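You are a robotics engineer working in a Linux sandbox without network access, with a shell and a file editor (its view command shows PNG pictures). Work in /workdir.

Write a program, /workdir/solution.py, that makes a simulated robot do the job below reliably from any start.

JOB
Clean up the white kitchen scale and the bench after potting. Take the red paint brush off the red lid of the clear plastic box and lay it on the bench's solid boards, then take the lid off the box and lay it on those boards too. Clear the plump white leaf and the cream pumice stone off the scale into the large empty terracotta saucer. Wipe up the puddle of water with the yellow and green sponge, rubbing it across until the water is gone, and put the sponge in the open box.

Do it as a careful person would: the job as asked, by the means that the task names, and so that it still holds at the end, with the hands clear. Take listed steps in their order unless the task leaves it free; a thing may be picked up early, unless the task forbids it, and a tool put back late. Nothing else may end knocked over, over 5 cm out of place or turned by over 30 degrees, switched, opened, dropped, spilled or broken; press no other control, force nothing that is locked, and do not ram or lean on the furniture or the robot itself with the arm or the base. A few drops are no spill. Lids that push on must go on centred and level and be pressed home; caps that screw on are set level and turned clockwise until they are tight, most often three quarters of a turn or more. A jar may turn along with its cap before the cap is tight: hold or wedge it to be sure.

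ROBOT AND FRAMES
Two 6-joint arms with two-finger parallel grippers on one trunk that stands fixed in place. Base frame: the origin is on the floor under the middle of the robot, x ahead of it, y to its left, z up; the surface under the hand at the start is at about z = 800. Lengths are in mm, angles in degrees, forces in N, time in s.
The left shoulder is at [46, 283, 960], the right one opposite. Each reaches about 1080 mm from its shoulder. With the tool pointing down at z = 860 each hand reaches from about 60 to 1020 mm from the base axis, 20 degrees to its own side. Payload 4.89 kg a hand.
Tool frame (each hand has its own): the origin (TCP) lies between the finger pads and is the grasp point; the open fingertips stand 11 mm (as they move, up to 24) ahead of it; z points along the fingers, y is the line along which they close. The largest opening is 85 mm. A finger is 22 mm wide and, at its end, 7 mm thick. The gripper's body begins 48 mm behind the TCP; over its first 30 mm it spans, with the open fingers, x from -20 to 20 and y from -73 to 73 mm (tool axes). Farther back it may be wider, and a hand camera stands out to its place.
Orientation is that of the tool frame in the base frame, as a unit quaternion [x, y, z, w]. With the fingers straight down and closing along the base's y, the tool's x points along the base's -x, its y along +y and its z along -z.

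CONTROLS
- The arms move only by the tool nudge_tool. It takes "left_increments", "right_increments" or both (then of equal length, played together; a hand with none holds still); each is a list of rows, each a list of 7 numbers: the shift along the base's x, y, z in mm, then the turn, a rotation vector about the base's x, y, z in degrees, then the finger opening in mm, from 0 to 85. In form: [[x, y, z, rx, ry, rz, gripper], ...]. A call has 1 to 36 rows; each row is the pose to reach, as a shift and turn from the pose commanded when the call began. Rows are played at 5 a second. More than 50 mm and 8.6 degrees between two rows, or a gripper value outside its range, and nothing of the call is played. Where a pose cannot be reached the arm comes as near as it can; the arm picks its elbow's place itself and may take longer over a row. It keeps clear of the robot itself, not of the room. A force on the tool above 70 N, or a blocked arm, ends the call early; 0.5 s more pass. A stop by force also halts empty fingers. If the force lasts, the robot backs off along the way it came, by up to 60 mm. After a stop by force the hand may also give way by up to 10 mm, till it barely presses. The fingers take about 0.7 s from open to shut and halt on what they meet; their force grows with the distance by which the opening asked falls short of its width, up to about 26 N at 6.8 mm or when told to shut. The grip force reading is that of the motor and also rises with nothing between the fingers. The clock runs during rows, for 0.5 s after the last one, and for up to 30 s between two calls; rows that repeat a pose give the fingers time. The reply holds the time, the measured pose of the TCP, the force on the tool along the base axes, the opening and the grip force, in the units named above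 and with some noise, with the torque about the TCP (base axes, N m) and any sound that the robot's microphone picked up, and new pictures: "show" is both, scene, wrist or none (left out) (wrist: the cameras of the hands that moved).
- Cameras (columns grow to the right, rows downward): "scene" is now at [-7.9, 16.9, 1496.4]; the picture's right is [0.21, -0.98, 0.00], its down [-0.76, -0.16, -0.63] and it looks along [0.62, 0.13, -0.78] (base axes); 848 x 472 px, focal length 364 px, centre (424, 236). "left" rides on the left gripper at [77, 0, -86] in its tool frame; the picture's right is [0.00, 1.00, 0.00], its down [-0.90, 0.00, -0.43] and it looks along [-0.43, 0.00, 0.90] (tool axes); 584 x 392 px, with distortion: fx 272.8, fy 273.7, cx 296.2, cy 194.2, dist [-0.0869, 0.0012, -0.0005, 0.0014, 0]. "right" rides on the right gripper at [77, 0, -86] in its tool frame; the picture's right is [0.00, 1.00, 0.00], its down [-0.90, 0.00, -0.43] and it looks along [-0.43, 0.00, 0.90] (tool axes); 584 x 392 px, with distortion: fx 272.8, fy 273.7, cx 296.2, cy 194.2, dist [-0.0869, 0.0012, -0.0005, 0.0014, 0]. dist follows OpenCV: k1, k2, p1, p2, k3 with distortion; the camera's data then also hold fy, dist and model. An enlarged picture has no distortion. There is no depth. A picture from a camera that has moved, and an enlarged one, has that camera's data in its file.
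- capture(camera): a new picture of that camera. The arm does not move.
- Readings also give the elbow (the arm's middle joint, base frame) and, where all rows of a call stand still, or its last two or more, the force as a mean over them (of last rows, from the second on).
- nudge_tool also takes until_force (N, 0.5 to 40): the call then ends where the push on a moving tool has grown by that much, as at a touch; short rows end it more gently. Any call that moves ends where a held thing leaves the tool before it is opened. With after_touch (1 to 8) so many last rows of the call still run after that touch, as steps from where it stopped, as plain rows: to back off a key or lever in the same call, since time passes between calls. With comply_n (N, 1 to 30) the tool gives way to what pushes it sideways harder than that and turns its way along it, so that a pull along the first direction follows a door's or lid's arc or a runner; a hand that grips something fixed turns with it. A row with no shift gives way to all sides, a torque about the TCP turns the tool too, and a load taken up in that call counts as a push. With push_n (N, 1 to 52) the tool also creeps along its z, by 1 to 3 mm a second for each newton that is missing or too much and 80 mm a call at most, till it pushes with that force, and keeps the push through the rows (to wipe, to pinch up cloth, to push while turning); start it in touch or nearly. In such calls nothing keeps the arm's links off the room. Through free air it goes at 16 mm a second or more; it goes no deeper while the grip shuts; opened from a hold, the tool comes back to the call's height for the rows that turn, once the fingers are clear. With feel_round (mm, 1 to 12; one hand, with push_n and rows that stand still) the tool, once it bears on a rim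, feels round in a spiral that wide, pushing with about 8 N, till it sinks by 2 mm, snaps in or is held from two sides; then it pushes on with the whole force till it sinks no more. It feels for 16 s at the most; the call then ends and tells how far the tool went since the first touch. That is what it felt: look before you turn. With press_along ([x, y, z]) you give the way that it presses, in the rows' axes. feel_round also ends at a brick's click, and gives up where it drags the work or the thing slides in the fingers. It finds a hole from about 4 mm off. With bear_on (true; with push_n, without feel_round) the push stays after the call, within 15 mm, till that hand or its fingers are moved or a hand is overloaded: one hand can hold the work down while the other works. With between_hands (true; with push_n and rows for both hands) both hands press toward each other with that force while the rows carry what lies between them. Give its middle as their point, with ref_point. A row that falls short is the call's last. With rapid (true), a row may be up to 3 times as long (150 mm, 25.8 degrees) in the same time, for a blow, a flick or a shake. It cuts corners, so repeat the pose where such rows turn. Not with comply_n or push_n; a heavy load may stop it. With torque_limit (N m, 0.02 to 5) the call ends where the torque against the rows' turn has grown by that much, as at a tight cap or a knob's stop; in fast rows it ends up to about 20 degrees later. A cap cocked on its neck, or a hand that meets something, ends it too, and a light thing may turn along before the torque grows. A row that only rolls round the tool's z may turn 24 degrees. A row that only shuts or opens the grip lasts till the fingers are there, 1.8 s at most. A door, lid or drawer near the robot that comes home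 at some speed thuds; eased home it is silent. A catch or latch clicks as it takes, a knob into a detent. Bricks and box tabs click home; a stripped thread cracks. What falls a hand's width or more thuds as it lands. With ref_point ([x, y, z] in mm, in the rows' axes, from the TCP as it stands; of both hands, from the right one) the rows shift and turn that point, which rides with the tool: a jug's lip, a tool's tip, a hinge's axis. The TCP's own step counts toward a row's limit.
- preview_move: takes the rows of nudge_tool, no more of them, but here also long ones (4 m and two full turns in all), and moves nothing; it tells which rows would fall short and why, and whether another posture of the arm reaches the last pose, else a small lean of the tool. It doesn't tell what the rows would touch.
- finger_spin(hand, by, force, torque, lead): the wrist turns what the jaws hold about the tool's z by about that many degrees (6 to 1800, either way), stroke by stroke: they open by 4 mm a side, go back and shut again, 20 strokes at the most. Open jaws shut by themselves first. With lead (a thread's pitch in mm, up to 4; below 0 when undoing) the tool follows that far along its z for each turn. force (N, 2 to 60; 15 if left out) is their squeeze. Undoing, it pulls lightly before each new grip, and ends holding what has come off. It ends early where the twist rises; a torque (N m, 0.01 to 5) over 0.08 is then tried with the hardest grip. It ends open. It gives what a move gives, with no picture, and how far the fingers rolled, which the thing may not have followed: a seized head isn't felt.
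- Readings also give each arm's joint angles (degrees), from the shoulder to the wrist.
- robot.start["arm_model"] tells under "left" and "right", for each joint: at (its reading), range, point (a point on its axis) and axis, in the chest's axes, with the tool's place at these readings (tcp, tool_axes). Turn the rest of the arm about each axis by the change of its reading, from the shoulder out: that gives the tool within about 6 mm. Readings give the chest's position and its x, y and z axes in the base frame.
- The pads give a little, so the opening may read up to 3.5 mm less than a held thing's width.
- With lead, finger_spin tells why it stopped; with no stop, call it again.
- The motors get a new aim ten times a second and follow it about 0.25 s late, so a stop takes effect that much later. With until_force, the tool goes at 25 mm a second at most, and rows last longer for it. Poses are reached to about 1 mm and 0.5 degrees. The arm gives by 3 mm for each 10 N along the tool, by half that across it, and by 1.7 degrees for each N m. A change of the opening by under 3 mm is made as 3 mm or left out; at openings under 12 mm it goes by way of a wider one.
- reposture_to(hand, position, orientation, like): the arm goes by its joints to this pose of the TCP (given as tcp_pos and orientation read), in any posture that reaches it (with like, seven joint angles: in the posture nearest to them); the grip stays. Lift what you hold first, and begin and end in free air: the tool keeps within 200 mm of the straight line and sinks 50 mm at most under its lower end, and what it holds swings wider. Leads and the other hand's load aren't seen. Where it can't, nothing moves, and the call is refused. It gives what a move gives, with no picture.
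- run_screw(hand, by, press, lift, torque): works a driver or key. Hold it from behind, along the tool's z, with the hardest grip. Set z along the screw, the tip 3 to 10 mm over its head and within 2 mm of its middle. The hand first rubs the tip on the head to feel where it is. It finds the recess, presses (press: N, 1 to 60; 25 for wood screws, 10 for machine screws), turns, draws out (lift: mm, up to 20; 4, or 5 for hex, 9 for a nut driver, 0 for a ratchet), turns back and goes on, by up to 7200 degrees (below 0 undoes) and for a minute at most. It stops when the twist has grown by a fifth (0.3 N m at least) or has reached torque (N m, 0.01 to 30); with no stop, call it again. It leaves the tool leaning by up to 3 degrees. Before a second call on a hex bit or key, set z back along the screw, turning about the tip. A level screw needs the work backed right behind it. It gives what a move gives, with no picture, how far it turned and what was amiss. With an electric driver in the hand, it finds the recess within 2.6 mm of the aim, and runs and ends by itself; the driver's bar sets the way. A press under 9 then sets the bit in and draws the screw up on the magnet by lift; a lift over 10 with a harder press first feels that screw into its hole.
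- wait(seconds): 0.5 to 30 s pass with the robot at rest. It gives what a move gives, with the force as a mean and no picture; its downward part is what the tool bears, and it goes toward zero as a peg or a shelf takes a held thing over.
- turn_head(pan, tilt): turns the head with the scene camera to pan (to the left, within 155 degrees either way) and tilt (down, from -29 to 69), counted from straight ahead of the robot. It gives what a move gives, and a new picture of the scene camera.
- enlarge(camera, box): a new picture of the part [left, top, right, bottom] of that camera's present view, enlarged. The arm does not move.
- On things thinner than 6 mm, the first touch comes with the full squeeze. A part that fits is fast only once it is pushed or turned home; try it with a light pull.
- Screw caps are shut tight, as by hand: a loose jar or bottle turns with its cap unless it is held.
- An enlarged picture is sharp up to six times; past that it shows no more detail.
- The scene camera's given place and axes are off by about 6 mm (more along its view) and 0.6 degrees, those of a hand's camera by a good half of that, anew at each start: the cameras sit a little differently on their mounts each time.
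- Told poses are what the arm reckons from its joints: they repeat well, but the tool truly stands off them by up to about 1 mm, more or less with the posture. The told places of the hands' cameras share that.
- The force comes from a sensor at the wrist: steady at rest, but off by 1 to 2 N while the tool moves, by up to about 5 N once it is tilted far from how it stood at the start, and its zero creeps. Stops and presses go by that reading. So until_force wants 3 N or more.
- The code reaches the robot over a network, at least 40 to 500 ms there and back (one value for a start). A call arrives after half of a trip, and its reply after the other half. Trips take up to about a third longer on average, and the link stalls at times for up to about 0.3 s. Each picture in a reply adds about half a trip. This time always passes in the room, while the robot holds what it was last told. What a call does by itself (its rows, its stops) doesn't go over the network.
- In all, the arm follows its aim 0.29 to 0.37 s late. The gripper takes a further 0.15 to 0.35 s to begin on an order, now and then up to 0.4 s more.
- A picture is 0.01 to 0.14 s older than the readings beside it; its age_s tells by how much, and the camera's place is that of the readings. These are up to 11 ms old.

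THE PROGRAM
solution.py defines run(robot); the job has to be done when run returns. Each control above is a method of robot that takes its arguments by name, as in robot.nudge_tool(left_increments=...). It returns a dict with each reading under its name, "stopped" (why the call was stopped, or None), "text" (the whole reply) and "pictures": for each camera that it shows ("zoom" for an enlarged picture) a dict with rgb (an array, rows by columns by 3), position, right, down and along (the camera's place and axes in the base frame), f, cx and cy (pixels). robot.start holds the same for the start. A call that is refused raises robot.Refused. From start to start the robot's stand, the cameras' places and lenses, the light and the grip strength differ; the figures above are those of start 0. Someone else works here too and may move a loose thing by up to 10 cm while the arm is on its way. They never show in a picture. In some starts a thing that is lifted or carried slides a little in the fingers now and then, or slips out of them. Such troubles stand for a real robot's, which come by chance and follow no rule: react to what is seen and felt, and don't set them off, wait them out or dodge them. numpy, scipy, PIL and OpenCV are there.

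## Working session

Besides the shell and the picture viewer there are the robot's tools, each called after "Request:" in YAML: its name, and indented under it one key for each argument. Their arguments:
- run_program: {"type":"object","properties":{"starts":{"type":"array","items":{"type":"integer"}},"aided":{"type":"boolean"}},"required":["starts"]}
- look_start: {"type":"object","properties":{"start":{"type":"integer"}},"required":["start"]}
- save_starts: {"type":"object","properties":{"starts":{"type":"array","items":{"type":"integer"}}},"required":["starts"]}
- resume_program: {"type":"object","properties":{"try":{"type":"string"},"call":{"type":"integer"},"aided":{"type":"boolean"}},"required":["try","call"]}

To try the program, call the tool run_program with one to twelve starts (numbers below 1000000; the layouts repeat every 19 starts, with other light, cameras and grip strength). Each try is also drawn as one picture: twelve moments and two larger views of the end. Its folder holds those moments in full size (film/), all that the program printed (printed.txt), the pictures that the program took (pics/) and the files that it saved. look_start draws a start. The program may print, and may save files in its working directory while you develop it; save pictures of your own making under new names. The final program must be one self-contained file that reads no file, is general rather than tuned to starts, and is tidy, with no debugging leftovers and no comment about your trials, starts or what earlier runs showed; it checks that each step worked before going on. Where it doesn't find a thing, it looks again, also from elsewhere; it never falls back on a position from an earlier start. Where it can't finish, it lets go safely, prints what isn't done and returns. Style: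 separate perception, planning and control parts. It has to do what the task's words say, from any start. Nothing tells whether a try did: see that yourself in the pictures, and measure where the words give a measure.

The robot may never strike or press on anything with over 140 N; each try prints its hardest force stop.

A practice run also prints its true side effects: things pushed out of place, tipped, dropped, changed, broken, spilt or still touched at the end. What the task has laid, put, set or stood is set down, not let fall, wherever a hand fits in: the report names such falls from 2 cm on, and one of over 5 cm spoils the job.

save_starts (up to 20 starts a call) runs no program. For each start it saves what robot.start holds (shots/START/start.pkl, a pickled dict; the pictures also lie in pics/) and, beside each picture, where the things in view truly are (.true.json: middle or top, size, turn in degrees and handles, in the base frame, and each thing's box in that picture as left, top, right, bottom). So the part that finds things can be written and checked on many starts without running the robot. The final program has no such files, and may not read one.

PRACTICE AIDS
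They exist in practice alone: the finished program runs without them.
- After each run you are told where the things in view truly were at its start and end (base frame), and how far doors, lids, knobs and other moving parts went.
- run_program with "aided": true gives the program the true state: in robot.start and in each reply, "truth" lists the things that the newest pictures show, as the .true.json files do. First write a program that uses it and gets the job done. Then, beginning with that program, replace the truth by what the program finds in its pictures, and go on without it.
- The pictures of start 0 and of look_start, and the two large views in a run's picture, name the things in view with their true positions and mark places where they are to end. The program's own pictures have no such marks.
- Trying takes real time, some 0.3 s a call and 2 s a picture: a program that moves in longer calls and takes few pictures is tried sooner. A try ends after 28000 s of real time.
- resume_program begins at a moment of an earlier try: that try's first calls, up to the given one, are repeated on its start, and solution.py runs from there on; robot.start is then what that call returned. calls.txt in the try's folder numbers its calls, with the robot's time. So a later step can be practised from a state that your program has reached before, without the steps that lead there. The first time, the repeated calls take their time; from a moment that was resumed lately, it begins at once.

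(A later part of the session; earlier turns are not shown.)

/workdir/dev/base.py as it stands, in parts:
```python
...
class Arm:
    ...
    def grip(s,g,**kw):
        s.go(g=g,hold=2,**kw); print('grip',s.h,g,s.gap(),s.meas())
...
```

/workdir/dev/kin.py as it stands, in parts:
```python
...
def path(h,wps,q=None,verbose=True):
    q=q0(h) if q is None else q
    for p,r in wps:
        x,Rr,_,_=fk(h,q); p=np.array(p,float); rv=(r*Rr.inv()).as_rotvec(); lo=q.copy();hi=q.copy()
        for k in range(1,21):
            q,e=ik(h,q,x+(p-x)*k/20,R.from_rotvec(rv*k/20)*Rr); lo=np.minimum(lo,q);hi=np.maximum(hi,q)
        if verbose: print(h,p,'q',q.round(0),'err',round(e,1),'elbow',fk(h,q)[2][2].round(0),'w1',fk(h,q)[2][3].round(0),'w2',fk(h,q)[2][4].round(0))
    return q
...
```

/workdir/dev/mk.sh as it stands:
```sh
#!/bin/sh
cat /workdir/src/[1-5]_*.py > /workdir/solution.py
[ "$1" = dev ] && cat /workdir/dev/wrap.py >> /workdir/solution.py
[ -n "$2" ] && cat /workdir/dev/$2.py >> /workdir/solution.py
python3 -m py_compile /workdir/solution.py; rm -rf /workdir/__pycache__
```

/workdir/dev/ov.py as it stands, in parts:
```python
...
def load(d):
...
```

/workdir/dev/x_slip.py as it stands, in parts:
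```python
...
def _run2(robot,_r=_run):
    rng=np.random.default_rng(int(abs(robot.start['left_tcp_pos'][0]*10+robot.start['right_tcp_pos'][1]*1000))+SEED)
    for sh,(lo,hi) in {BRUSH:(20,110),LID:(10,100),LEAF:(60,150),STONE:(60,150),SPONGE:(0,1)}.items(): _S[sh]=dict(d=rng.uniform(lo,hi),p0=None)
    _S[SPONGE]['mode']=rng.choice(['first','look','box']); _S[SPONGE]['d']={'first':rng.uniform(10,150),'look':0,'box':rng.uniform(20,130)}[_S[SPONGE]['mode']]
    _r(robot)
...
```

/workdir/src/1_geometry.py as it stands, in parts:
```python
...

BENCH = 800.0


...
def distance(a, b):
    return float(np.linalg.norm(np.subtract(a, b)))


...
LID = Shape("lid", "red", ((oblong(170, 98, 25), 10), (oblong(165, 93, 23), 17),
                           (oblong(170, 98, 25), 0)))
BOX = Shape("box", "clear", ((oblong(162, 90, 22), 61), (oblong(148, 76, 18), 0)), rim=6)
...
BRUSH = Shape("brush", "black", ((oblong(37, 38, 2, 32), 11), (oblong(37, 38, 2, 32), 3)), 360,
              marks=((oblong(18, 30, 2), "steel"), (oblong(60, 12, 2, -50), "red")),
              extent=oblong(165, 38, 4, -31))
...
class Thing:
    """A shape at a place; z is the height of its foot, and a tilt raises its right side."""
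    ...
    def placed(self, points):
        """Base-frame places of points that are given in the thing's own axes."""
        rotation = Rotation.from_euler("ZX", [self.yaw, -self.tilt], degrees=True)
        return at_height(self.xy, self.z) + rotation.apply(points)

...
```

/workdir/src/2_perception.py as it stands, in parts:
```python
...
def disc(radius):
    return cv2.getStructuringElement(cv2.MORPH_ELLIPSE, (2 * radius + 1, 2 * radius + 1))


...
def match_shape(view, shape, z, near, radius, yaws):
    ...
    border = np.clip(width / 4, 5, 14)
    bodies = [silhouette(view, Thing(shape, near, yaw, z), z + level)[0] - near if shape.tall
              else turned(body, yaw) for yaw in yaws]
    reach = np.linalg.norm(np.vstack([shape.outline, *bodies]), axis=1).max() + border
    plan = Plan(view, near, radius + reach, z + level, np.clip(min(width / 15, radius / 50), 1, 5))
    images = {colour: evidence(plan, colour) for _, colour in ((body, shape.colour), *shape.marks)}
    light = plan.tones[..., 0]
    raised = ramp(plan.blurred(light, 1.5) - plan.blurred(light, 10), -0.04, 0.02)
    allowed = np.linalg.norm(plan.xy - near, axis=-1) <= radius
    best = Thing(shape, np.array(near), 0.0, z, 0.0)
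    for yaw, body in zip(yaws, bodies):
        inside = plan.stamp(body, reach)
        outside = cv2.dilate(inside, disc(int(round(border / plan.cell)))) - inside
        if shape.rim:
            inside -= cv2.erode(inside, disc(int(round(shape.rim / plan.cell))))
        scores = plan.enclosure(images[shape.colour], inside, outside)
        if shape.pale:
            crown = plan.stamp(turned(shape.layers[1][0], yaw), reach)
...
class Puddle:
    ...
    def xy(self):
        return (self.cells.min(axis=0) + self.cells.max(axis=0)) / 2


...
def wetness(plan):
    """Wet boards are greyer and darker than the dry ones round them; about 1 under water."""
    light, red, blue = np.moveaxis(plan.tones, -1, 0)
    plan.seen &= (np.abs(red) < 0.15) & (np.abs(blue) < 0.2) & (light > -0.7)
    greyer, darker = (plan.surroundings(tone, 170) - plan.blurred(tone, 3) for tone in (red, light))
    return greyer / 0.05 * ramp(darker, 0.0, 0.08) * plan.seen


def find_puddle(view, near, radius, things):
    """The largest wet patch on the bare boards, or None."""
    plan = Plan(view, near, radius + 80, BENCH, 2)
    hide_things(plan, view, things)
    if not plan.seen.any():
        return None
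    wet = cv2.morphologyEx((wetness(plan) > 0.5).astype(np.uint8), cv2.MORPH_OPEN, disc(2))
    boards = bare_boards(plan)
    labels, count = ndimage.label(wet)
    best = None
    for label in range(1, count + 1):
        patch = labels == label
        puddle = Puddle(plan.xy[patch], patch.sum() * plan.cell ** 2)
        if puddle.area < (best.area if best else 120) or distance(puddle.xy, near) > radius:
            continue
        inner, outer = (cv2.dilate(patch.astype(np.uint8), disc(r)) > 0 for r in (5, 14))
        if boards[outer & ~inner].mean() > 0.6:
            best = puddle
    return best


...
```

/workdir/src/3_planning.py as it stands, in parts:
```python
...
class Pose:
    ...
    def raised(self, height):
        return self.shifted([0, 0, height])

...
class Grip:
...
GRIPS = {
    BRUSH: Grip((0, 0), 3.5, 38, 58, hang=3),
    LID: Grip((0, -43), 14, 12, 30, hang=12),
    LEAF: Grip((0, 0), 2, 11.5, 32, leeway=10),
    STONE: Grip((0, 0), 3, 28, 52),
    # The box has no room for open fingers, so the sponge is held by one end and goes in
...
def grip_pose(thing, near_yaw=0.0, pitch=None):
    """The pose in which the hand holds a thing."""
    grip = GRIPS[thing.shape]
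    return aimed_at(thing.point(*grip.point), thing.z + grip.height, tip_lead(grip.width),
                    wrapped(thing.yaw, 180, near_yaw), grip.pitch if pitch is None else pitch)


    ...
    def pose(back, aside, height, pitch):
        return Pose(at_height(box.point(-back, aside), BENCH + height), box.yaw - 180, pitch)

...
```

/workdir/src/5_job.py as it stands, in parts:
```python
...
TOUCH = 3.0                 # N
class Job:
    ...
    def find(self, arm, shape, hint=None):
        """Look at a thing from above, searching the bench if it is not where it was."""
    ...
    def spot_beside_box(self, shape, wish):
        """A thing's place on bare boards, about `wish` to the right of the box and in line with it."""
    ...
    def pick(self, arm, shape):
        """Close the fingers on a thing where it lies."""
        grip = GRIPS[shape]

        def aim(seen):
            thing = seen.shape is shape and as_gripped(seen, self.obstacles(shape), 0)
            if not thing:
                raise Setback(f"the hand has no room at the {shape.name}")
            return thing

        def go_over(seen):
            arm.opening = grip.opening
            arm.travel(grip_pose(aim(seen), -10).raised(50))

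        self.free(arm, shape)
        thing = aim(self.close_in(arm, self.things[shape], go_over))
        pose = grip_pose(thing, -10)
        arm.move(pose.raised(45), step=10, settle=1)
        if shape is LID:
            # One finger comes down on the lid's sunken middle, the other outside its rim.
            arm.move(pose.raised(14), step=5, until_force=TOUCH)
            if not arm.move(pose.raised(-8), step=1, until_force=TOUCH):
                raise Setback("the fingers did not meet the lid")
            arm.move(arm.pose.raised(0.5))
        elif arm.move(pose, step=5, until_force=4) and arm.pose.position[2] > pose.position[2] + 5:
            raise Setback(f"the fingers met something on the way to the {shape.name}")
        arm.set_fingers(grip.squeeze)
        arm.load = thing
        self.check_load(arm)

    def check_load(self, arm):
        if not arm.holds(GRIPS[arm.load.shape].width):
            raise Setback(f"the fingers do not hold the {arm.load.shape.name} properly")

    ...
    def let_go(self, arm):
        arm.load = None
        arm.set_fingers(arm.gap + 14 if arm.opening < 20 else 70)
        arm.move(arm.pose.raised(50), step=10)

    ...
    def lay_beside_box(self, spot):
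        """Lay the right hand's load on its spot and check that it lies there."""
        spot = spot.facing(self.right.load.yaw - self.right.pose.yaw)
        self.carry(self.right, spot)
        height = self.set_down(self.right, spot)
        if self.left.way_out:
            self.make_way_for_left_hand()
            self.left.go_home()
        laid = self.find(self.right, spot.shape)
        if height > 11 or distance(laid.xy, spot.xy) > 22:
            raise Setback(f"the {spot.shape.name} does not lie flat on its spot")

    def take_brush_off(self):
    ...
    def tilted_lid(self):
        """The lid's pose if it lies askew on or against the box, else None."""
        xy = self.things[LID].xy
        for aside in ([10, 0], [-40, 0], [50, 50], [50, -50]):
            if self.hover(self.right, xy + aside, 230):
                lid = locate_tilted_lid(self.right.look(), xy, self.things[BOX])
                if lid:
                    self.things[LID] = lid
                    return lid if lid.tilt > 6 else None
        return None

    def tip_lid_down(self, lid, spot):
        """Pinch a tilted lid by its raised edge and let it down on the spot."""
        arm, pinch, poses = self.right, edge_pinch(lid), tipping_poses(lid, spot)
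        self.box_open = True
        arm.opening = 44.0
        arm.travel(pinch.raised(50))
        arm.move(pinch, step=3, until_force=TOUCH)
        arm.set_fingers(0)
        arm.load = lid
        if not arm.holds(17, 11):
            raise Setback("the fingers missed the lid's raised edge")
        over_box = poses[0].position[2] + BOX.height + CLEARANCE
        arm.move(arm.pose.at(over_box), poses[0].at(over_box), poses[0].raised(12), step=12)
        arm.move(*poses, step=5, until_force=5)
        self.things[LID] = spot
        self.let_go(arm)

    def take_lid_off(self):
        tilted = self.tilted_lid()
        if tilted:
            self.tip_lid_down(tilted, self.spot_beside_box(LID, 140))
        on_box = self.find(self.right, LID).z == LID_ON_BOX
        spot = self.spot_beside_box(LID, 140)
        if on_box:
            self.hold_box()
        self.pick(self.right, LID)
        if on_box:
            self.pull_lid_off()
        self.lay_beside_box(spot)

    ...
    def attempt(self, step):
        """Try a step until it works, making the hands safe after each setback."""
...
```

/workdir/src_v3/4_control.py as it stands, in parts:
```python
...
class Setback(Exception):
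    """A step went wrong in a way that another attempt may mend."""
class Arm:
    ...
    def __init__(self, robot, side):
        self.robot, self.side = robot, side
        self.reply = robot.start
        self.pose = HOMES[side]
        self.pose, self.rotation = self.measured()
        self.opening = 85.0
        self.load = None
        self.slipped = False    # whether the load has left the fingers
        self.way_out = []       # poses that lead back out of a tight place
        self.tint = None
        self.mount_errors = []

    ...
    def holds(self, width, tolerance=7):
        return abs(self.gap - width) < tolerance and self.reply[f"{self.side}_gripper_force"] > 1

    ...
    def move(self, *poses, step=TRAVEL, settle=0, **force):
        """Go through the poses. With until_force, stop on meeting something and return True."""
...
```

View /workdir/viz/a.png

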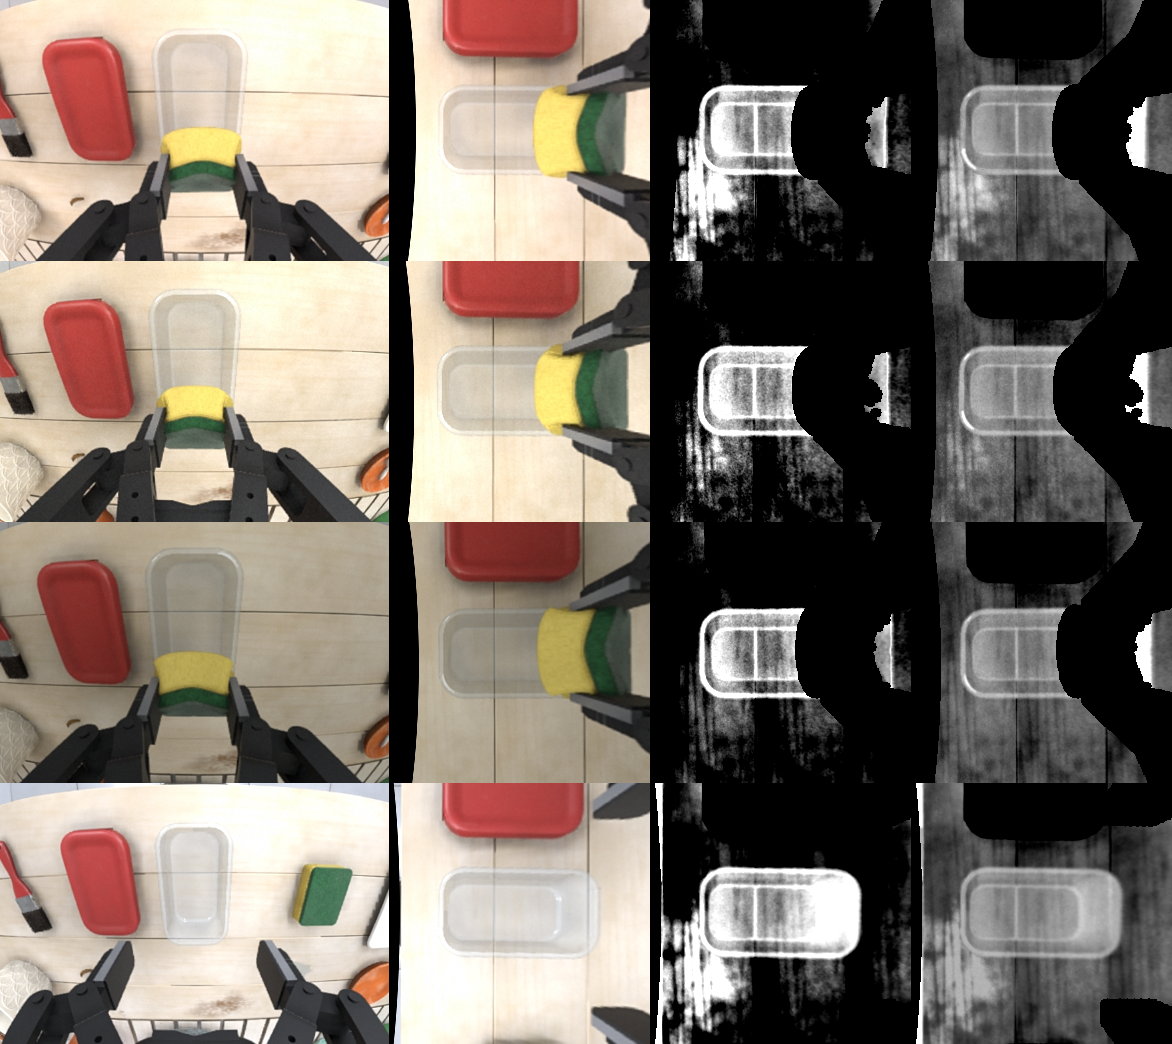

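```bash
cd /workdir && python3 - <<'E'
import sys; sys.path.insert(0,'dev'); from sub import sub
sub(1,'''BENCH = 800.0
''','''BENCH = 800.0               # height of its top
BENCH_FRONT = 500.0         # nothing that lies on it is nearer to the robot
''')
sub(2,'''    allowed = np.linalg.norm(plan.xy - near, axis=-1) <= radius
''','''    allowed = (np.linalg.norm(plan.xy - near, axis=-1) <= radius) & (plan.xy[..., 0] > BENCH_FRONT)
''')
sub(2,'''    wet = cv2.morphologyEx((wetness(plan) > 0.5).astype(np.uint8), cv2.MORPH_OPEN, disc(2))
''','''    wet = (wetness(plan) > 0.5) & (plan.xy[..., 0] > BENCH_FRONT)
    wet = cv2.morphologyEx(wet.astype(np.uint8), cv2.MORPH_OPEN, disc(2))
''')
sub(4,'''        self.load = None
''','''        self.load = None
        self.load_width = 0.0
''')
sub(5,'''        pose = grip_pose(thing, -10)
        arm.move(pose.raised(45), step=10, settle=1)
''','''        pose, arm.load_width = grip_pose(thing, -10), grip.width
        arm.move(pose.raised(45), step=10, settle=1)
''')
sub(5,'''            if not arm.move(pose.raised(-8), step=1, until_force=TOUCH):
                raise Setback("the fingers did not meet the lid")
            arm.move(arm.pose.raised(0.5))
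''','''            if not arm.move(pose.raised(-17), step=1, until_force=TOUCH):
                raise Setback("the fingers did not meet the lid")
            arm.move(arm.pose.raised(0.5))
            if arm.pose.position[2] < pose.position[2] - 8:
                arm.load_width = 0.0    # it lies upside down and is taken by its thin skirt
''')
sub(5,'''        if not arm.holds(GRIPS[arm.load.shape].width):''','''        if not arm.holds(arm.load_width):''')
sub(5,'''                    return lid if lid.tilt > 6 else None
''','''                    leans = lid.tilt > 6 and lid.placed([0, -49, 0])[2] > BENCH + 35
                    return lid if leans else None
''')
E
sh dev/mk.sh dev x_lid
```

```text
(no output)
```

Request:
run_program:
  starts: [32,1047,1072,1061]
  aided: true

```text
start 32: the program ran to its end; ended at 214 s after 122 calls; force stops 0; side effects: sponge was laid on the spill, not wiped over it; picture: runs/034_start32/film.png
truly, at the start (base frame, mm): paint brush middle [667.0, -265.0, 872.0], turned 11.0 degrees; potting bench top [760.0, -250.0, 800.0], turned -90.0 degrees; cuttings box middle [650.0, -250.0, 830.0], turned 1.0 degrees; cocoon plant leaf middle [691.0, 205.0, 823.0], turned -90.0 degrees; pot saucer middle [890.0, 170.0, 810.0], turned -90.0 degrees; pumice stone middle [692.0, 133.0, 829.0], turned -88.0 degrees; sponge middle [670.0, -50.0, 816.0]; kitchen scale tare button middle [584.0, 115.0, 819.0], slid to -0.0 (shut 0.0, open 2.0); lid middle [650.0, -250.0, 859.0], turned 1.0 degrees; kitchen scale middle [670.0, 170.0, 809.0], turned -90.0 degrees; lid middle [900.0, 305.0, 894.0], turned -90.0 degrees
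truly, at the end (base frame, mm): paint brush middle [661.0, -550.0, 806.0], turned 1.0 degrees; potting bench top [760.0, -250.0, 800.0], turned -90.0 degrees; cuttings box middle [652.0, -252.0, 830.0], turned -1.0 degrees; cocoon plant leaf middle [691.0, 205.0, 823.0], turned -90.0 degrees; pot saucer middle [890.0, 170.0, 810.0], turned -90.0 degrees; pumice stone middle [692.0, 133.0, 829.0], turned -88.0 degrees; sponge middle [670.0, -50.0, 816.0]; lid middle [660.0, -388.0, 813.0], turned 0.0 degrees; shrivelled leaf middle [843.0, -482.0, 803.0], turned -55.0 degrees; tool drawer middle [716.0, -250.0, 705.0], slid to 0.0 (shut 0.0, open 320.0); cream glazed pot middle [875.0, -635.0, 858.0], turned -90.0 degrees; kitchen scale tare button middle [584.0, 115.0, 819.0], slid to -0.0 (shut 0.0, open 2.0); kitchen scale middle [670.0, 170.0, 809.0], turned -90.0 degrees; sprung prong of the tweezer spoon middle [675.0, -772.0, 805.0], turned to -0.0 degrees (shut 0.0, open 15.0); large terracotta pot middle [1058.0, -511.0, 849.0], turned -90.0 degrees
truly, parts that move: kitchen scale tare button slides from 0 (shut) to 2 (open) mm: -0 at the start, -0 to -0 on the way, -0 at the end; label drawer slides from 0 (shut) to 320 (open) mm: 0 at the start, 0 to 0 on the way, 0 at the end; tool drawer slides from 0 (shut) to 320 (open) mm: 0 at the start, 0 to 0 on the way, 0 at the end; sprung prong of the tweezer spoon turns from 0 (shut) to 15 (open) degrees: -0 at the start, -0 to -0 on the way, -0 at the end; cloth drawer slides from 0 (shut) to 320 (open) mm: 0 at the start, 0 to 0 on the way, 0 at the end
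True
True
FAKE SLIP lid 64 [652.0, -325.0, 843.0] 51
Setback: fake.
Setback: the fingers do not hold the lid properly.
True

start 1047: the program ran to its end; ended at 195 s after 101 calls; force stops 0; side effects: sponge was laid on the spill, not wiped over it; picture: runs/034_start1047/film.png
truly, at the start (base frame, mm): paint brush middle [667.0, -315.0, 872.0], turned 11.0 degrees; cuttings box middle [650.0, -300.0, 830.0], turned 1.0 degrees; cocoon plant leaf middle [691.0, 155.0, 823.0], turned -90.0 degrees; pot saucer middle [890.0, 120.0, 810.0], turned -90.0 degrees; pumice stone middle [692.0, 83.0, 829.0], turned -88.0 degrees; sponge middle [670.0, -100.0, 816.0]; lid middle [650.0, -300.0, 859.0], turned 1.0 degrees; kitchen scale tare button middle [584.0, 65.0, 819.0], slid to -0.0 (shut 0.0, open 2.0); kitchen scale middle [670.0, 120.0, 809.0], turned -90.0 degrees
truly, at the end (base frame, mm): paint brush middle [661.0, -600.0, 806.0], turned 0.0 degrees; potting bench top [760.0, -300.0, 800.0], turned -90.0 degrees; cuttings box middle [651.0, -298.0, 830.0], turned 0.0 degrees; cocoon plant leaf middle [691.0, 155.0, 823.0], turned -90.0 degrees; pot saucer middle [890.0, 120.0, 810.0], turned -90.0 degrees; pumice stone middle [692.0, 83.0, 829.0], turned -88.0 degrees; sponge middle [670.0, -100.0, 816.0]; lid middle [660.0, -437.0, 813.0], turned -1.0 degrees; shrivelled leaf middle [843.0, -532.0, 803.0], turned -55.0 degrees; tool drawer middle [716.0, -300.0, 705.0], slid to 0.0 (shut 0.0, open 320.0); cream glazed pot middle [875.0, -685.0, 858.0], turned -90.0 degrees; kitchen scale tare button middle [584.0, 65.0, 819.0], slid to -0.0 (shut 0.0, open 2.0); kitchen scale middle [670.0, 120.0, 809.0], turned -90.0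 degrees; sprung prong of the tweezer spoon middle [676.0, -822.0, 805.0], turned to -0.0 degrees (shut 0.0, open 15.0); large terracotta pot middle [1058.0, -561.0, 849.0], turned -90.0 degrees
truly, parts that move: kitchen scale tare button slides from 0 (shut) to 2 (open) mm: -0 at the start, -0 to -0 on the way, -0 at the end; label drawer slides from 0 (shut) to 320 (open) mm: 0 at the start, 0 to 0 on the way, 0 at the end; tool drawer slides from 0 (shut) to 320 (open) mm: 0 at the start, 0 to 0 on the way, 0 at the end; sprung prong of the tweezer spoon turns from 0 (shut) to 15 (open) degrees: -0 at the start, -0 to -0 on the way, -0 at the end; cloth drawer slides from 0 (shut) to 320 (open) mm: 0 at the start, 0 to 0 on the way, 0 at the end
True
True
FAKE SLIP lid 37 [653.0, -318.0, 870.0] 15
Setback: fake.
True

start 1072: the program ran to its end; ended at 224 s after 101 calls; force stops 0; side effects: sponge was laid on the spill, not wiped over it; picture: runs/034_start1072/film.png
truly, at the start (base frame, mm): paint brush middle [667.0, -215.0, 872.0], turned 11.0 degrees; potting bench top [760.0, -200.0, 800.0], turned -90.0 degrees; cuttings box middle [650.0, -200.0, 830.0], turned 1.0 degrees; cocoon plant leaf middle [691.0, 255.0, 823.0], turned -90.0 degrees; pot saucer middle [890.0, 220.0, 810.0], turned -90.0 degrees; pumice stone middle [692.0, 183.0, 829.0], turned -88.0 degrees; sponge middle [670.0, 0.0, 816.0]; lid middle [650.0, -200.0, 859.0], turned 1.0 degrees; kitchen scale tare button middle [584.0, 165.0, 819.0], slid to -0.0 (shut 0.0, open 2.0); kitchen scale middle [670.0, 220.0, 809.0], turned -90.0 degrees; lid middle [900.0, 355.0, 894.0], turned -90.0 degrees
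truly, at the end (base frame, mm): paint brush middle [660.0, -500.0, 806.0], turned 1.0 degrees; potting bench top [760.0, -200.0, 800.0], turned -90.0 degrees; cuttings box middle [651.0, -200.0, 830.0], turned 1.0 degrees; cocoon plant leaf middle [691.0, 255.0, 823.0], turned -90.0 degrees; pot saucer middle [890.0, 220.0, 810.0], turned -90.0 degrees; pumice stone middle [692.0, 183.0, 829.0], turned -88.0 degrees; sponge middle [670.0, 0.0, 816.0]; lid middle [659.0, -338.0, 813.0], turned 1.0 degrees; shrivelled leaf middle [843.0, -432.0, 803.0], turned -55.0 degrees; tool drawer middle [716.0, -200.0, 705.0], slid to 0.0 (shut 0.0, open 320.0); kitchen scale tare button middle [584.0, 165.0, 819.0], slid to -0.0 (shut 0.0, open 2.0); cream glazed pot middle [875.0, -585.0, 858.0], turned -90.0 degrees; kitchen scale middle [670.0, 220.0, 809.0], turned -90.0 degrees; sprung prong of the tweezer spoon middle [676.0, -722.0, 805.0], turned to -0.0 degrees (shut 0.0, open 15.0); large terracotta pot middle [1058.0, -461.0, 849.0], turned -90.0 degrees
truly, parts that move: kitchen scale tare button slides from 0 (shut) to 2 (open) mm: -0 at the start, -0 to -0 on the way, -0 at the end; sprung prong of the tweezer spoon turns from 0 (shut) to 15 (open) degrees: -0 at the start, -0 to -0 on the way, -0 at the end; label drawer slides from 0 (shut) to 320 (open) mm: 0 at the start, 0 to 0 on the way, 0 at the end; tool drawer slides from 0 (shut) to 320 (open) mm: 0 at the start, 0 to 0 on the way, 0 at the end; cloth drawer slides from 0 (shut) to 320 (open) mm: 0 at the start, 0 to 0 on the way, 0 at the end
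True
True
FAKE SLIP lid 10 [652.0, -212.0, 870.0] 12
Setback: fake.
True

start 1061: the program ran to its end; ended at 197 s after 101 calls; force stops 0; side effects: sponge was laid on the spill, not wiped over it; picture: runs/034_start1061/film.png
truly, at the start (base frame, mm): paint brush middle [667.0, -315.0, 872.0], turned 11.0 degrees; cuttings box middle [650.0, -300.0, 830.0], turned 1.0 degrees; cocoon plant leaf middle [691.0, 155.0, 823.0], turned -90.0 degrees; pot saucer middle [890.0, 120.0, 810.0], turned -90.0 degrees; pumice stone middle [692.0, 83.0, 829.0], turned -88.0 degrees; sponge middle [670.0, -100.0, 816.0]; lid middle [650.0, -300.0, 859.0], turned 1.0 degrees; kitchen scale tare button middle [584.0, 65.0, 819.0], slid to -0.0 (shut 0.0, open 2.0); kitchen scale middle [670.0, 120.0, 809.0], turned -90.0 degrees
truly, at the end (base frame, mm): paint brush middle [661.0, -600.0, 806.0], turned 1.0 degrees; potting bench top [760.0, -300.0, 800.0], turned -90.0 degrees; cuttings box middle [650.0, -299.0, 830.0], turned 0.0 degrees; cocoon plant leaf middle [691.0, 155.0, 823.0], turned -90.0 degrees; pot saucer middle [890.0, 120.0, 810.0], turned -90.0 degrees; pumice stone middle [692.0, 83.0, 829.0], turned -88.0 degrees; sponge middle [670.0, -100.0, 816.0]; lid middle [659.0, -439.0, 813.0], turned 0.0 degrees; shrivelled leaf middle [843.0, -532.0, 803.0], turned -55.0 degrees; tool drawer middle [716.0, -300.0, 705.0], slid to 0.0 (shut 0.0, open 320.0); cream glazed pot middle [875.0, -685.0, 858.0], turned -90.0 degrees; kitchen scale tare button middle [584.0, 65.0, 819.0], slid to -0.0 (shut 0.0, open 2.0); kitchen scale middle [670.0, 120.0, 809.0], turned -90.0 degrees; sprung prong of the tweezer spoon middle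 [675.0, -822.0, 805.0], turned to -0.0 degrees (shut 0.0, open 15.0); large terracotta pot middle [1058.0, -561.0, 849.0], turned -90.0 degrees
truly, parts that move: kitchen scale tare button slides from 0 (shut) to 2 (open) mm: -0 at the start, -0 to -0 on the way, -0 at the end; label drawer slides from 0 (shut) to 320 (open) mm: 0 at the start, 0 to 0 on the way, 0 at the end; tool drawer slides from 0 (shut) to 320 (open) mm: 0 at the start, 0 to 0 on the way, 0 at the end; sprung prong of the tweezer spoon turns from 0 (shut) to 15 (open) degrees: -0 at the start, -0 to -0 on the way, -0 at the end; cloth drawer slides from 0 (shut) to 320 (open) mm: 0 at the start, 0 to 0 on the way, 0 at the end
True
True
FAKE SLIP lid 3 [652.0, -330.0, 867.0] 17
Setback: fake.
True
```

```bash
cd /workdir && grep -A75 "FAKE" runs/034_start32/log.txt | cut -c1-135 | grep -v capture | tail -52; echo; grep -B2 -A9 FAKE runs/026_start32/log.txt | cut -c1-120
```

```text
71 t134 r 4 [ 650. -388. 1089.] gap 85.1 gf 0.2 F [0.6, -0.1, 0.4] 
73 t136 r 7 [ 660. -300.  933.] gap 44.4 gf 0.0 F [0.4, 0.1, 1.0] 
74 t140 r 17 [ 660. -300.  884.] gap 44.4 gf 0.0 F [0.2, -0.3, 0.4] 
75 t142 r 3 [ 660. -300.  888.] gap 16.7 gf 34.6 F [0.0, -1.0, 9.6] 
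      true lid [661.0, -332.0, 838.0] -> [660.0, -336.0, 843.0] 2.0 32
76 t147 r 21 [ 659. -375.  906.] gap 13.6 gf 35.0 F [0.3, 0.1, -0.1] 
      true lid [660.0, -336.0, 843.0] -> [657.0, -415.0, 867.0] 0.0 19
77 t152 r 17 [ 659. -348.  854.] gap 12.8 gf 35.1 F [0.2, -0.2, 0.1] stopped in row 17 (right hand): TOUCH
      true lid [657.0, -415.0, 867.0] -> [657.0, -390.0, 819.0] 0.0 10
78 t153 r 3 [ 660. -348.  854.] gap 26.4 gf 0.1 F [0.1, 0.0, 0.3] 
      true lid [657.0, -390.0, 819.0] -> [657.0, -389.0, 813.0] 0.0 3
79 t155 r 5 [ 659. -348.  903.] gap 26.4 gf 0.1 F [0.4, -0.3, -0.5] 
81 t156 r 6 [ 658. -388.  990.] gap 85.1 gf 0.1 F [0.2, 0.4, -0.3] 
   LOC lid [ 655. -389.] yaw -0 z 805 s 0.95 err [-2.  -0.1] -0
84 t159 r 5 [ 650. -388. 1090.] gap 85.1 gf 0.0 F [0.1, 0.0, -0.4] 
86 t162 r 8 [ 654. -432.  893.] gap 29.9 gf 0.1 F [0.0, 0.2, 0.2] 
   LOC lid [ 657. -388.] yaw -2 z 805 s 0.92 err [-0.3  1. ] -2
88 t164 r 2 [ 656. -431.  888.] gap 29.9 gf 0.0 F [0.7, -0.2, 0.2] 
89 t166 r 7 [ 656. -431.  858.] gap 29.9 gf 0.1 F [0.3, 0.0, 0.3] 
90 t170 r 25 [ 656. -431.  842.] gap 29.9 gf 0.4 F [0.7, 0.2, 1.0] stopped in row 18 (right hand): TOUCH
91 t171 r 1 [ 656. -431.  842.] gap 29.9 gf 0.1 F [0.6, 0.5, 1.1] 
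92 t173 r 3 [ 656. -431.  844.] gap 0.0 gf 27.1 F [0.0, -0.7, 3.9] 
      true lid [657.0, -389.0, 813.0] -> [659.0, -392.0, 826.0] -2.0 22
93 t174 r 6 [ 655. -432.  844.] gap 0.0 gf 26.2 F [0.8, 0.2, 1.3] stopped in row 2 (right hand): TOUCH
94 t176 r 3 [ 656. -432.  846.] gap 14.1 gf 0.2 F [0.7, -0.3, 3.7] 
      true lid [659.0, -392.0, 826.0] -> [660.0, -385.0, 815.0] -3.0 5
95 t177 r 5 [ 655. -432.  894.] gap 14.1 gf 0.0 F [0.4, 0.3, 0.0] 
96 t178 r 2 [ 655. -431.  950.] gap 14.1 gf 0.0 F [0.4, 0.2, -0.3] 
97 t181 r 8 [ 499. -450. 1100.] gap 85.1 gf 0.1 F [0.7, 0.2, 0.0] 
99 t183 r 7 [ 666. -430. 1029.] gap 85.1 gf 0.0 F [0.8, 0.4, 0.2] 
   TILT [ 659. -381.  807.] yaw 356 z 799 tilt 4 ([659.0, -384.0, 813.0], -3.0, 3)
102 t185 r 4 [ 660. -382.  990.] gap 85.1 gf 0.1 F [0.6, 0.2, 0.4] 
   LOC lid [ 657. -384.] yaw -3 z 805 s 0.94 err [-1.8  0.2] -0
105 t188 r 5 [ 650. -388. 1090.] gap 85.1 gf 0.1 F [0.6, -0.2, -0.2] 
107 t190 r 8 [ 656. -427.  893.] gap 30.4 gf 0.1 F [0.6, 0.3, 0.4] 
   LOC lid [ 659. -383.] yaw -5 z 805 s 0.92 err [-0.3  1.4] -2
109 t192 r 2 [ 656. -426.  888.] gap 30.4 gf 0.1 F [0.5, -0.1, 0.1] 
110 t194 r 7 [ 656. -425.  858.] gap 30.4 gf 0.0 F [0.4, 0.2, 0.8] 
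111 t199 r 25 [ 656. -425.  842.] gap 30.4 gf 0.4 F [0.5, 0.1, 0.9] stopped in row 18 (right hand): TOUCH
112 t200 r 1 [ 656. -425.  842.] gap 30.4 gf 0.8 F [0.3, 0.3, 0.9] 
113 t201 r 3 [ 656. -426.  843.] gap 12.1 gf 35.0 F [0.7, 0.1, 3.0] 
114 t203 r 3 [ 655. -425.  864.] gap 12.1 gf 34.5 F [0.2, -0.1, -0.4] 
      true lid [660.0, -383.0, 814.0] -> [659.0, -383.0, 834.0] -4.0 3
115 t204 r 3 [ 658. -431.  864.] gap 12.1 gf 34.7 F [0.4, 0.4, -0.1] 
      true lid [659.0, -383.0, 834.0] -> [659.0, -388.0, 834.0] 0.0 3
116 t205 r 1 [ 658. -431.  864.] gap 12.1 gf 34.5 F [0.2, 0.4, -0.2] 
117 t209 r 19 [ 659. -430.  843.] gap 12.1 gf 34.4 F [0.4, 0.0, 1.1] stopped in row 17 (right hand): TOUCH
      true lid [659.0, -388.0, 834.0] -> [660.0, -388.0, 814.0] 0.0 3
118 t210 r 3 [ 659. -430.  843.] gap 26.0 gf 0.1 F [0.5, 0.0, 0.6] 
119 t212 r 5 [ 658. -430.  893.] gap 26.0 gf 0.2 F [0.0, 0.1, -0.4] 
121 t214 r 6 [ 658. -388.  990.] gap 85.1 gf 0.1 F [0.0, 0.1, 0.1] 
   LOC lid [ 658. -388.] yaw -0 z 805 s 0.95 err [-2.  -0.1] -0

60 t108 r 7 [ 690. -380.  926.] gap 22.0 gf 0.0 F [0.1, -0.4, -0.3] 
      true lid [650.0, -248.0, 896.0] -> [675.0, -380.0, 808.0] 6.0 180
FAKE SLIP
61 t109 r 1 [ 690. -380.  950.] gap 22.0 gf 0.0 F [-0.2, -0.4, 0.3] 
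62 t112 r 9 [ 500. -450. 1099.] gap 84.7 gf 0.1 F [0.4, 0.1, 0.2] 
63 t113 l 3 [ 598. -249.  820.] gap 85.1 gf 0.0 F [-0.4, 0.3, -1.9] 
64 t116 l 10 [ 525. -250.  822.] gap 85.1 gf 0.1 F [0.4, 0.6, -1.8] 
65 t121 l 21 [ 520.   -0. 1000.] gap 85.1 gf 0.1 F [0.2, 0.2, -0.5] 
66 t124 l 14 [ 481.  329. 1100.] gap 85.1 gf 0.0 F [-0.1, 0.1, -0.6] 
68 t126 r 7 [ 701. -380. 1030.] gap 84.7 gf 0.1 F [-0.2, -0.1, 0.4] 
69 capture taken
   TILT [ 675. -384.  811.] yaw 185 z 804 tilt 15 ([675.0, -380.0, 808.0], 6.0, 180)
```

```bash
cd /workdir && python3 - <<'E'
import sys; sys.path.insert(0,'dev'); from sub import sub
sub(5,'''        laid = self.find(self.right, spot.shape)
        if height > 11 or distance(laid.xy, spot.xy) > 22:
            raise Setback(f"the {spot.shape.name} does not lie flat on its spot")
''','''        self.check_laid(spot)
        if height > 11:
            raise Setback(f"the {spot.shape.name} does not lie flat")

    def check_laid(self, spot):
        if distance(self.find(self.right, spot.shape).xy, spot.xy) > 22:
            raise Setback(f"the {spot.shape.name} does not lie on its spot")
''')
sub(5,'''        self.things[LID] = spot
        self.let_go(arm)
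''','''        self.things[LID] = spot
        self.let_go(arm)
        self.check_laid(spot)
''')
sub(5,'''            self.tip_lid_down(tilted, self.spot_beside_box(LID, 140))
''','''            self.tip_lid_down(tilted, self.spot_beside_box(LID, 140))
            return
''')
E
cat > dev/x_res.py <<'E'

def _run(robot):
    job=Job(robot); job.box_open=True
    job.things[BOX]=Thing(BOX,np.array([650.,-250]),0,800); job.things[LID]=Thing(LID,np.array([690.,-380]),0,805); job.things[BRUSH]=Thing(BRUSH,np.array([692.,-550]),0,800)
    print(job.attempt(job.take_lid_off))
E
sh dev/mk.sh dev x_res; sed -n 64,68p runs/026_start32/calls.txt
```

```text
64 116.0 s nudge_tool
65 120.8 s nudge_tool
66 124.4 s nudge_tool
67 124.5 s preview_move
68 126.5 s nudge_tool
```

Request:
resume_program:
  try: "026_start32"
  call: 66
  aided: true

```text
start 32: the program ran to its end; ended at 164 s after 26 calls; force stops 0; side effects: sponge was laid on the spill, not wiped over it; picture: runs/035_start32/film.png
truly, at the start (base frame, mm): paint brush middle [667.0, -265.0, 872.0], turned 11.0 degrees; potting bench top [760.0, -250.0, 800.0], turned -90.0 degrees; cuttings box middle [650.0, -250.0, 830.0], turned 1.0 degrees; cocoon plant leaf middle [691.0, 205.0, 823.0], turned -90.0 degrees; pot saucer middle [890.0, 170.0, 810.0], turned -90.0 degrees; pumice stone middle [692.0, 133.0, 829.0], turned -88.0 degrees; sponge middle [670.0, -50.0, 816.0]; kitchen scale tare button middle [584.0, 115.0, 819.0], slid to -0.0 (shut 0.0, open 2.0); lid middle [650.0, -250.0, 859.0], turned 1.0 degrees; kitchen scale middle [670.0, 170.0, 809.0], turned -90.0 degrees; lid middle [900.0, 305.0, 894.0], turned -90.0 degrees
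truly, at the end (base frame, mm): paint brush middle [661.0, -551.0, 806.0], turned 1.0 degrees; potting bench top [760.0, -250.0, 800.0], turned -90.0 degrees; cuttings box middle [651.0, -249.0, 830.0], turned 0.0 degrees; cocoon plant leaf middle [691.0, 205.0, 823.0], turned -90.0 degrees; pot saucer middle [890.0, 170.0, 810.0], turned -90.0 degrees; pumice stone middle [692.0, 133.0, 829.0], turned -88.0 degrees; sponge middle [670.0, -50.0, 816.0]; lid middle [659.0, -386.0, 808.0], turned 0.0 degrees; shrivelled leaf middle [843.0, -482.0, 803.0], turned -55.0 degrees; tool drawer middle [716.0, -250.0, 705.0], slid to 0.0 (shut 0.0, open 320.0); cream glazed pot middle [875.0, -635.0, 858.0], turned -90.0 degrees; kitchen scale tare button middle [584.0, 115.0, 819.0], slid to -0.0 (shut 0.0, open 2.0); kitchen scale middle [670.0, 170.0, 809.0], turned -90.0 degrees; sprung prong of the tweezer spoon middle [675.0, -772.0, 805.0], turned to -0.0 degrees (shut 0.0, open 15.0); large terracotta pot middle [1058.0, -511.0, 849.0], turned -90.0 degrees
truly, parts that move: kitchen scale tare button slides from 0 (shut) to 2 (open) mm: -0 at the start, -0 to -0 on the way, -0 at the end; label drawer slides from 0 (shut) to 320 (open) mm: 0 at the start, 0 to 0 on the way, 0 at the end; tool drawer slides from 0 (shut) to 320 (open) mm: 0 at the start, 0 to 0 on the way, 0 at the end; sprung prong of the tweezer spoon turns from 0 (shut) to 15 (open) degrees: -0 at the start, -0 to -0 on the way, -0 at the end; cloth drawer slides from 0 (shut) to 320 (open) mm: 0 at the start, 0 to 0 on the way, 0 at the end
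True
```

```bash
cd /workdir && tail -22 runs/035_start32/log.txt | cut -c1-120 | grep -v capture | head -14; sed -i 's/{BRUSH:(20,110),LID:(10,100),LEAF:(60,150),STONE:(60,150),SPONGE:(0,1)}/{BRUSH:(5,130),LEAF:(30,190),STONE:(30,190),SPONGE:(0,1)}/' dev/x_slip.py && sh dev/mk.sh dev x_slip
```

```text
10 t136 r 8 [ 678. -424.  894.] gap 29.9 gf 0.0 F [0.1, 0.3, 0.1] 
   LOC lid [ 674. -380.] yaw 5 z 805 s 0.94 err [-0.5  0.3] -1
12 t138 r 2 [ 678. -422.  889.] gap 29.9 gf 0.1 F [0.3, -0.1, 0.6] 
13 t140 r 7 [ 679. -422.  858.] gap 29.9 gf 0.1 F [0.3, 0.0, 0.7] 
14 t145 r 25 [ 679. -423.  833.] gap 29.9 gf 0.1 F [0.3, -0.2, 0.7] 
15 t147 r 6 [ 678. -423.  830.] gap 29.9 gf 0.1 F [0.8, -0.4, 0.8] stopped in row 5 (right hand): TOUCH
16 t148 r 1 [ 678. -422.  830.] gap 29.9 gf 0.2 F [0.5, 0.1, 0.6] 
17 t150 r 3 [ 679. -422.  831.] gap 2.9 gf 29.2 F [0.6, 0.2, 2.2] 
18 t152 r 5 [ 678. -422.  864.] gap 2.9 gf 29.8 F [0.1, -0.1, -0.3] 
      true lid [675.0, -376.0, 808.0] -> [674.0, -376.0, 842.0] 6.0 180
19 t153 r 4 [ 659. -433.  865.] gap 2.9 gf 29.4 F [0.2, 0.4, 0.1] 
      true lid [674.0, -376.0, 842.0] -> [659.0, -386.0, 842.0] 0.0 180
20 t154 r 1 [ 659. -433.  864.] gap 2.9 gf 30.0 F [0.5, 0.5, -0.2] 
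21 t158 r 19 [ 660. -433.  836.] gap 2.9 gf 29.7 F [-0.1, 0.2, 0.1] 
```

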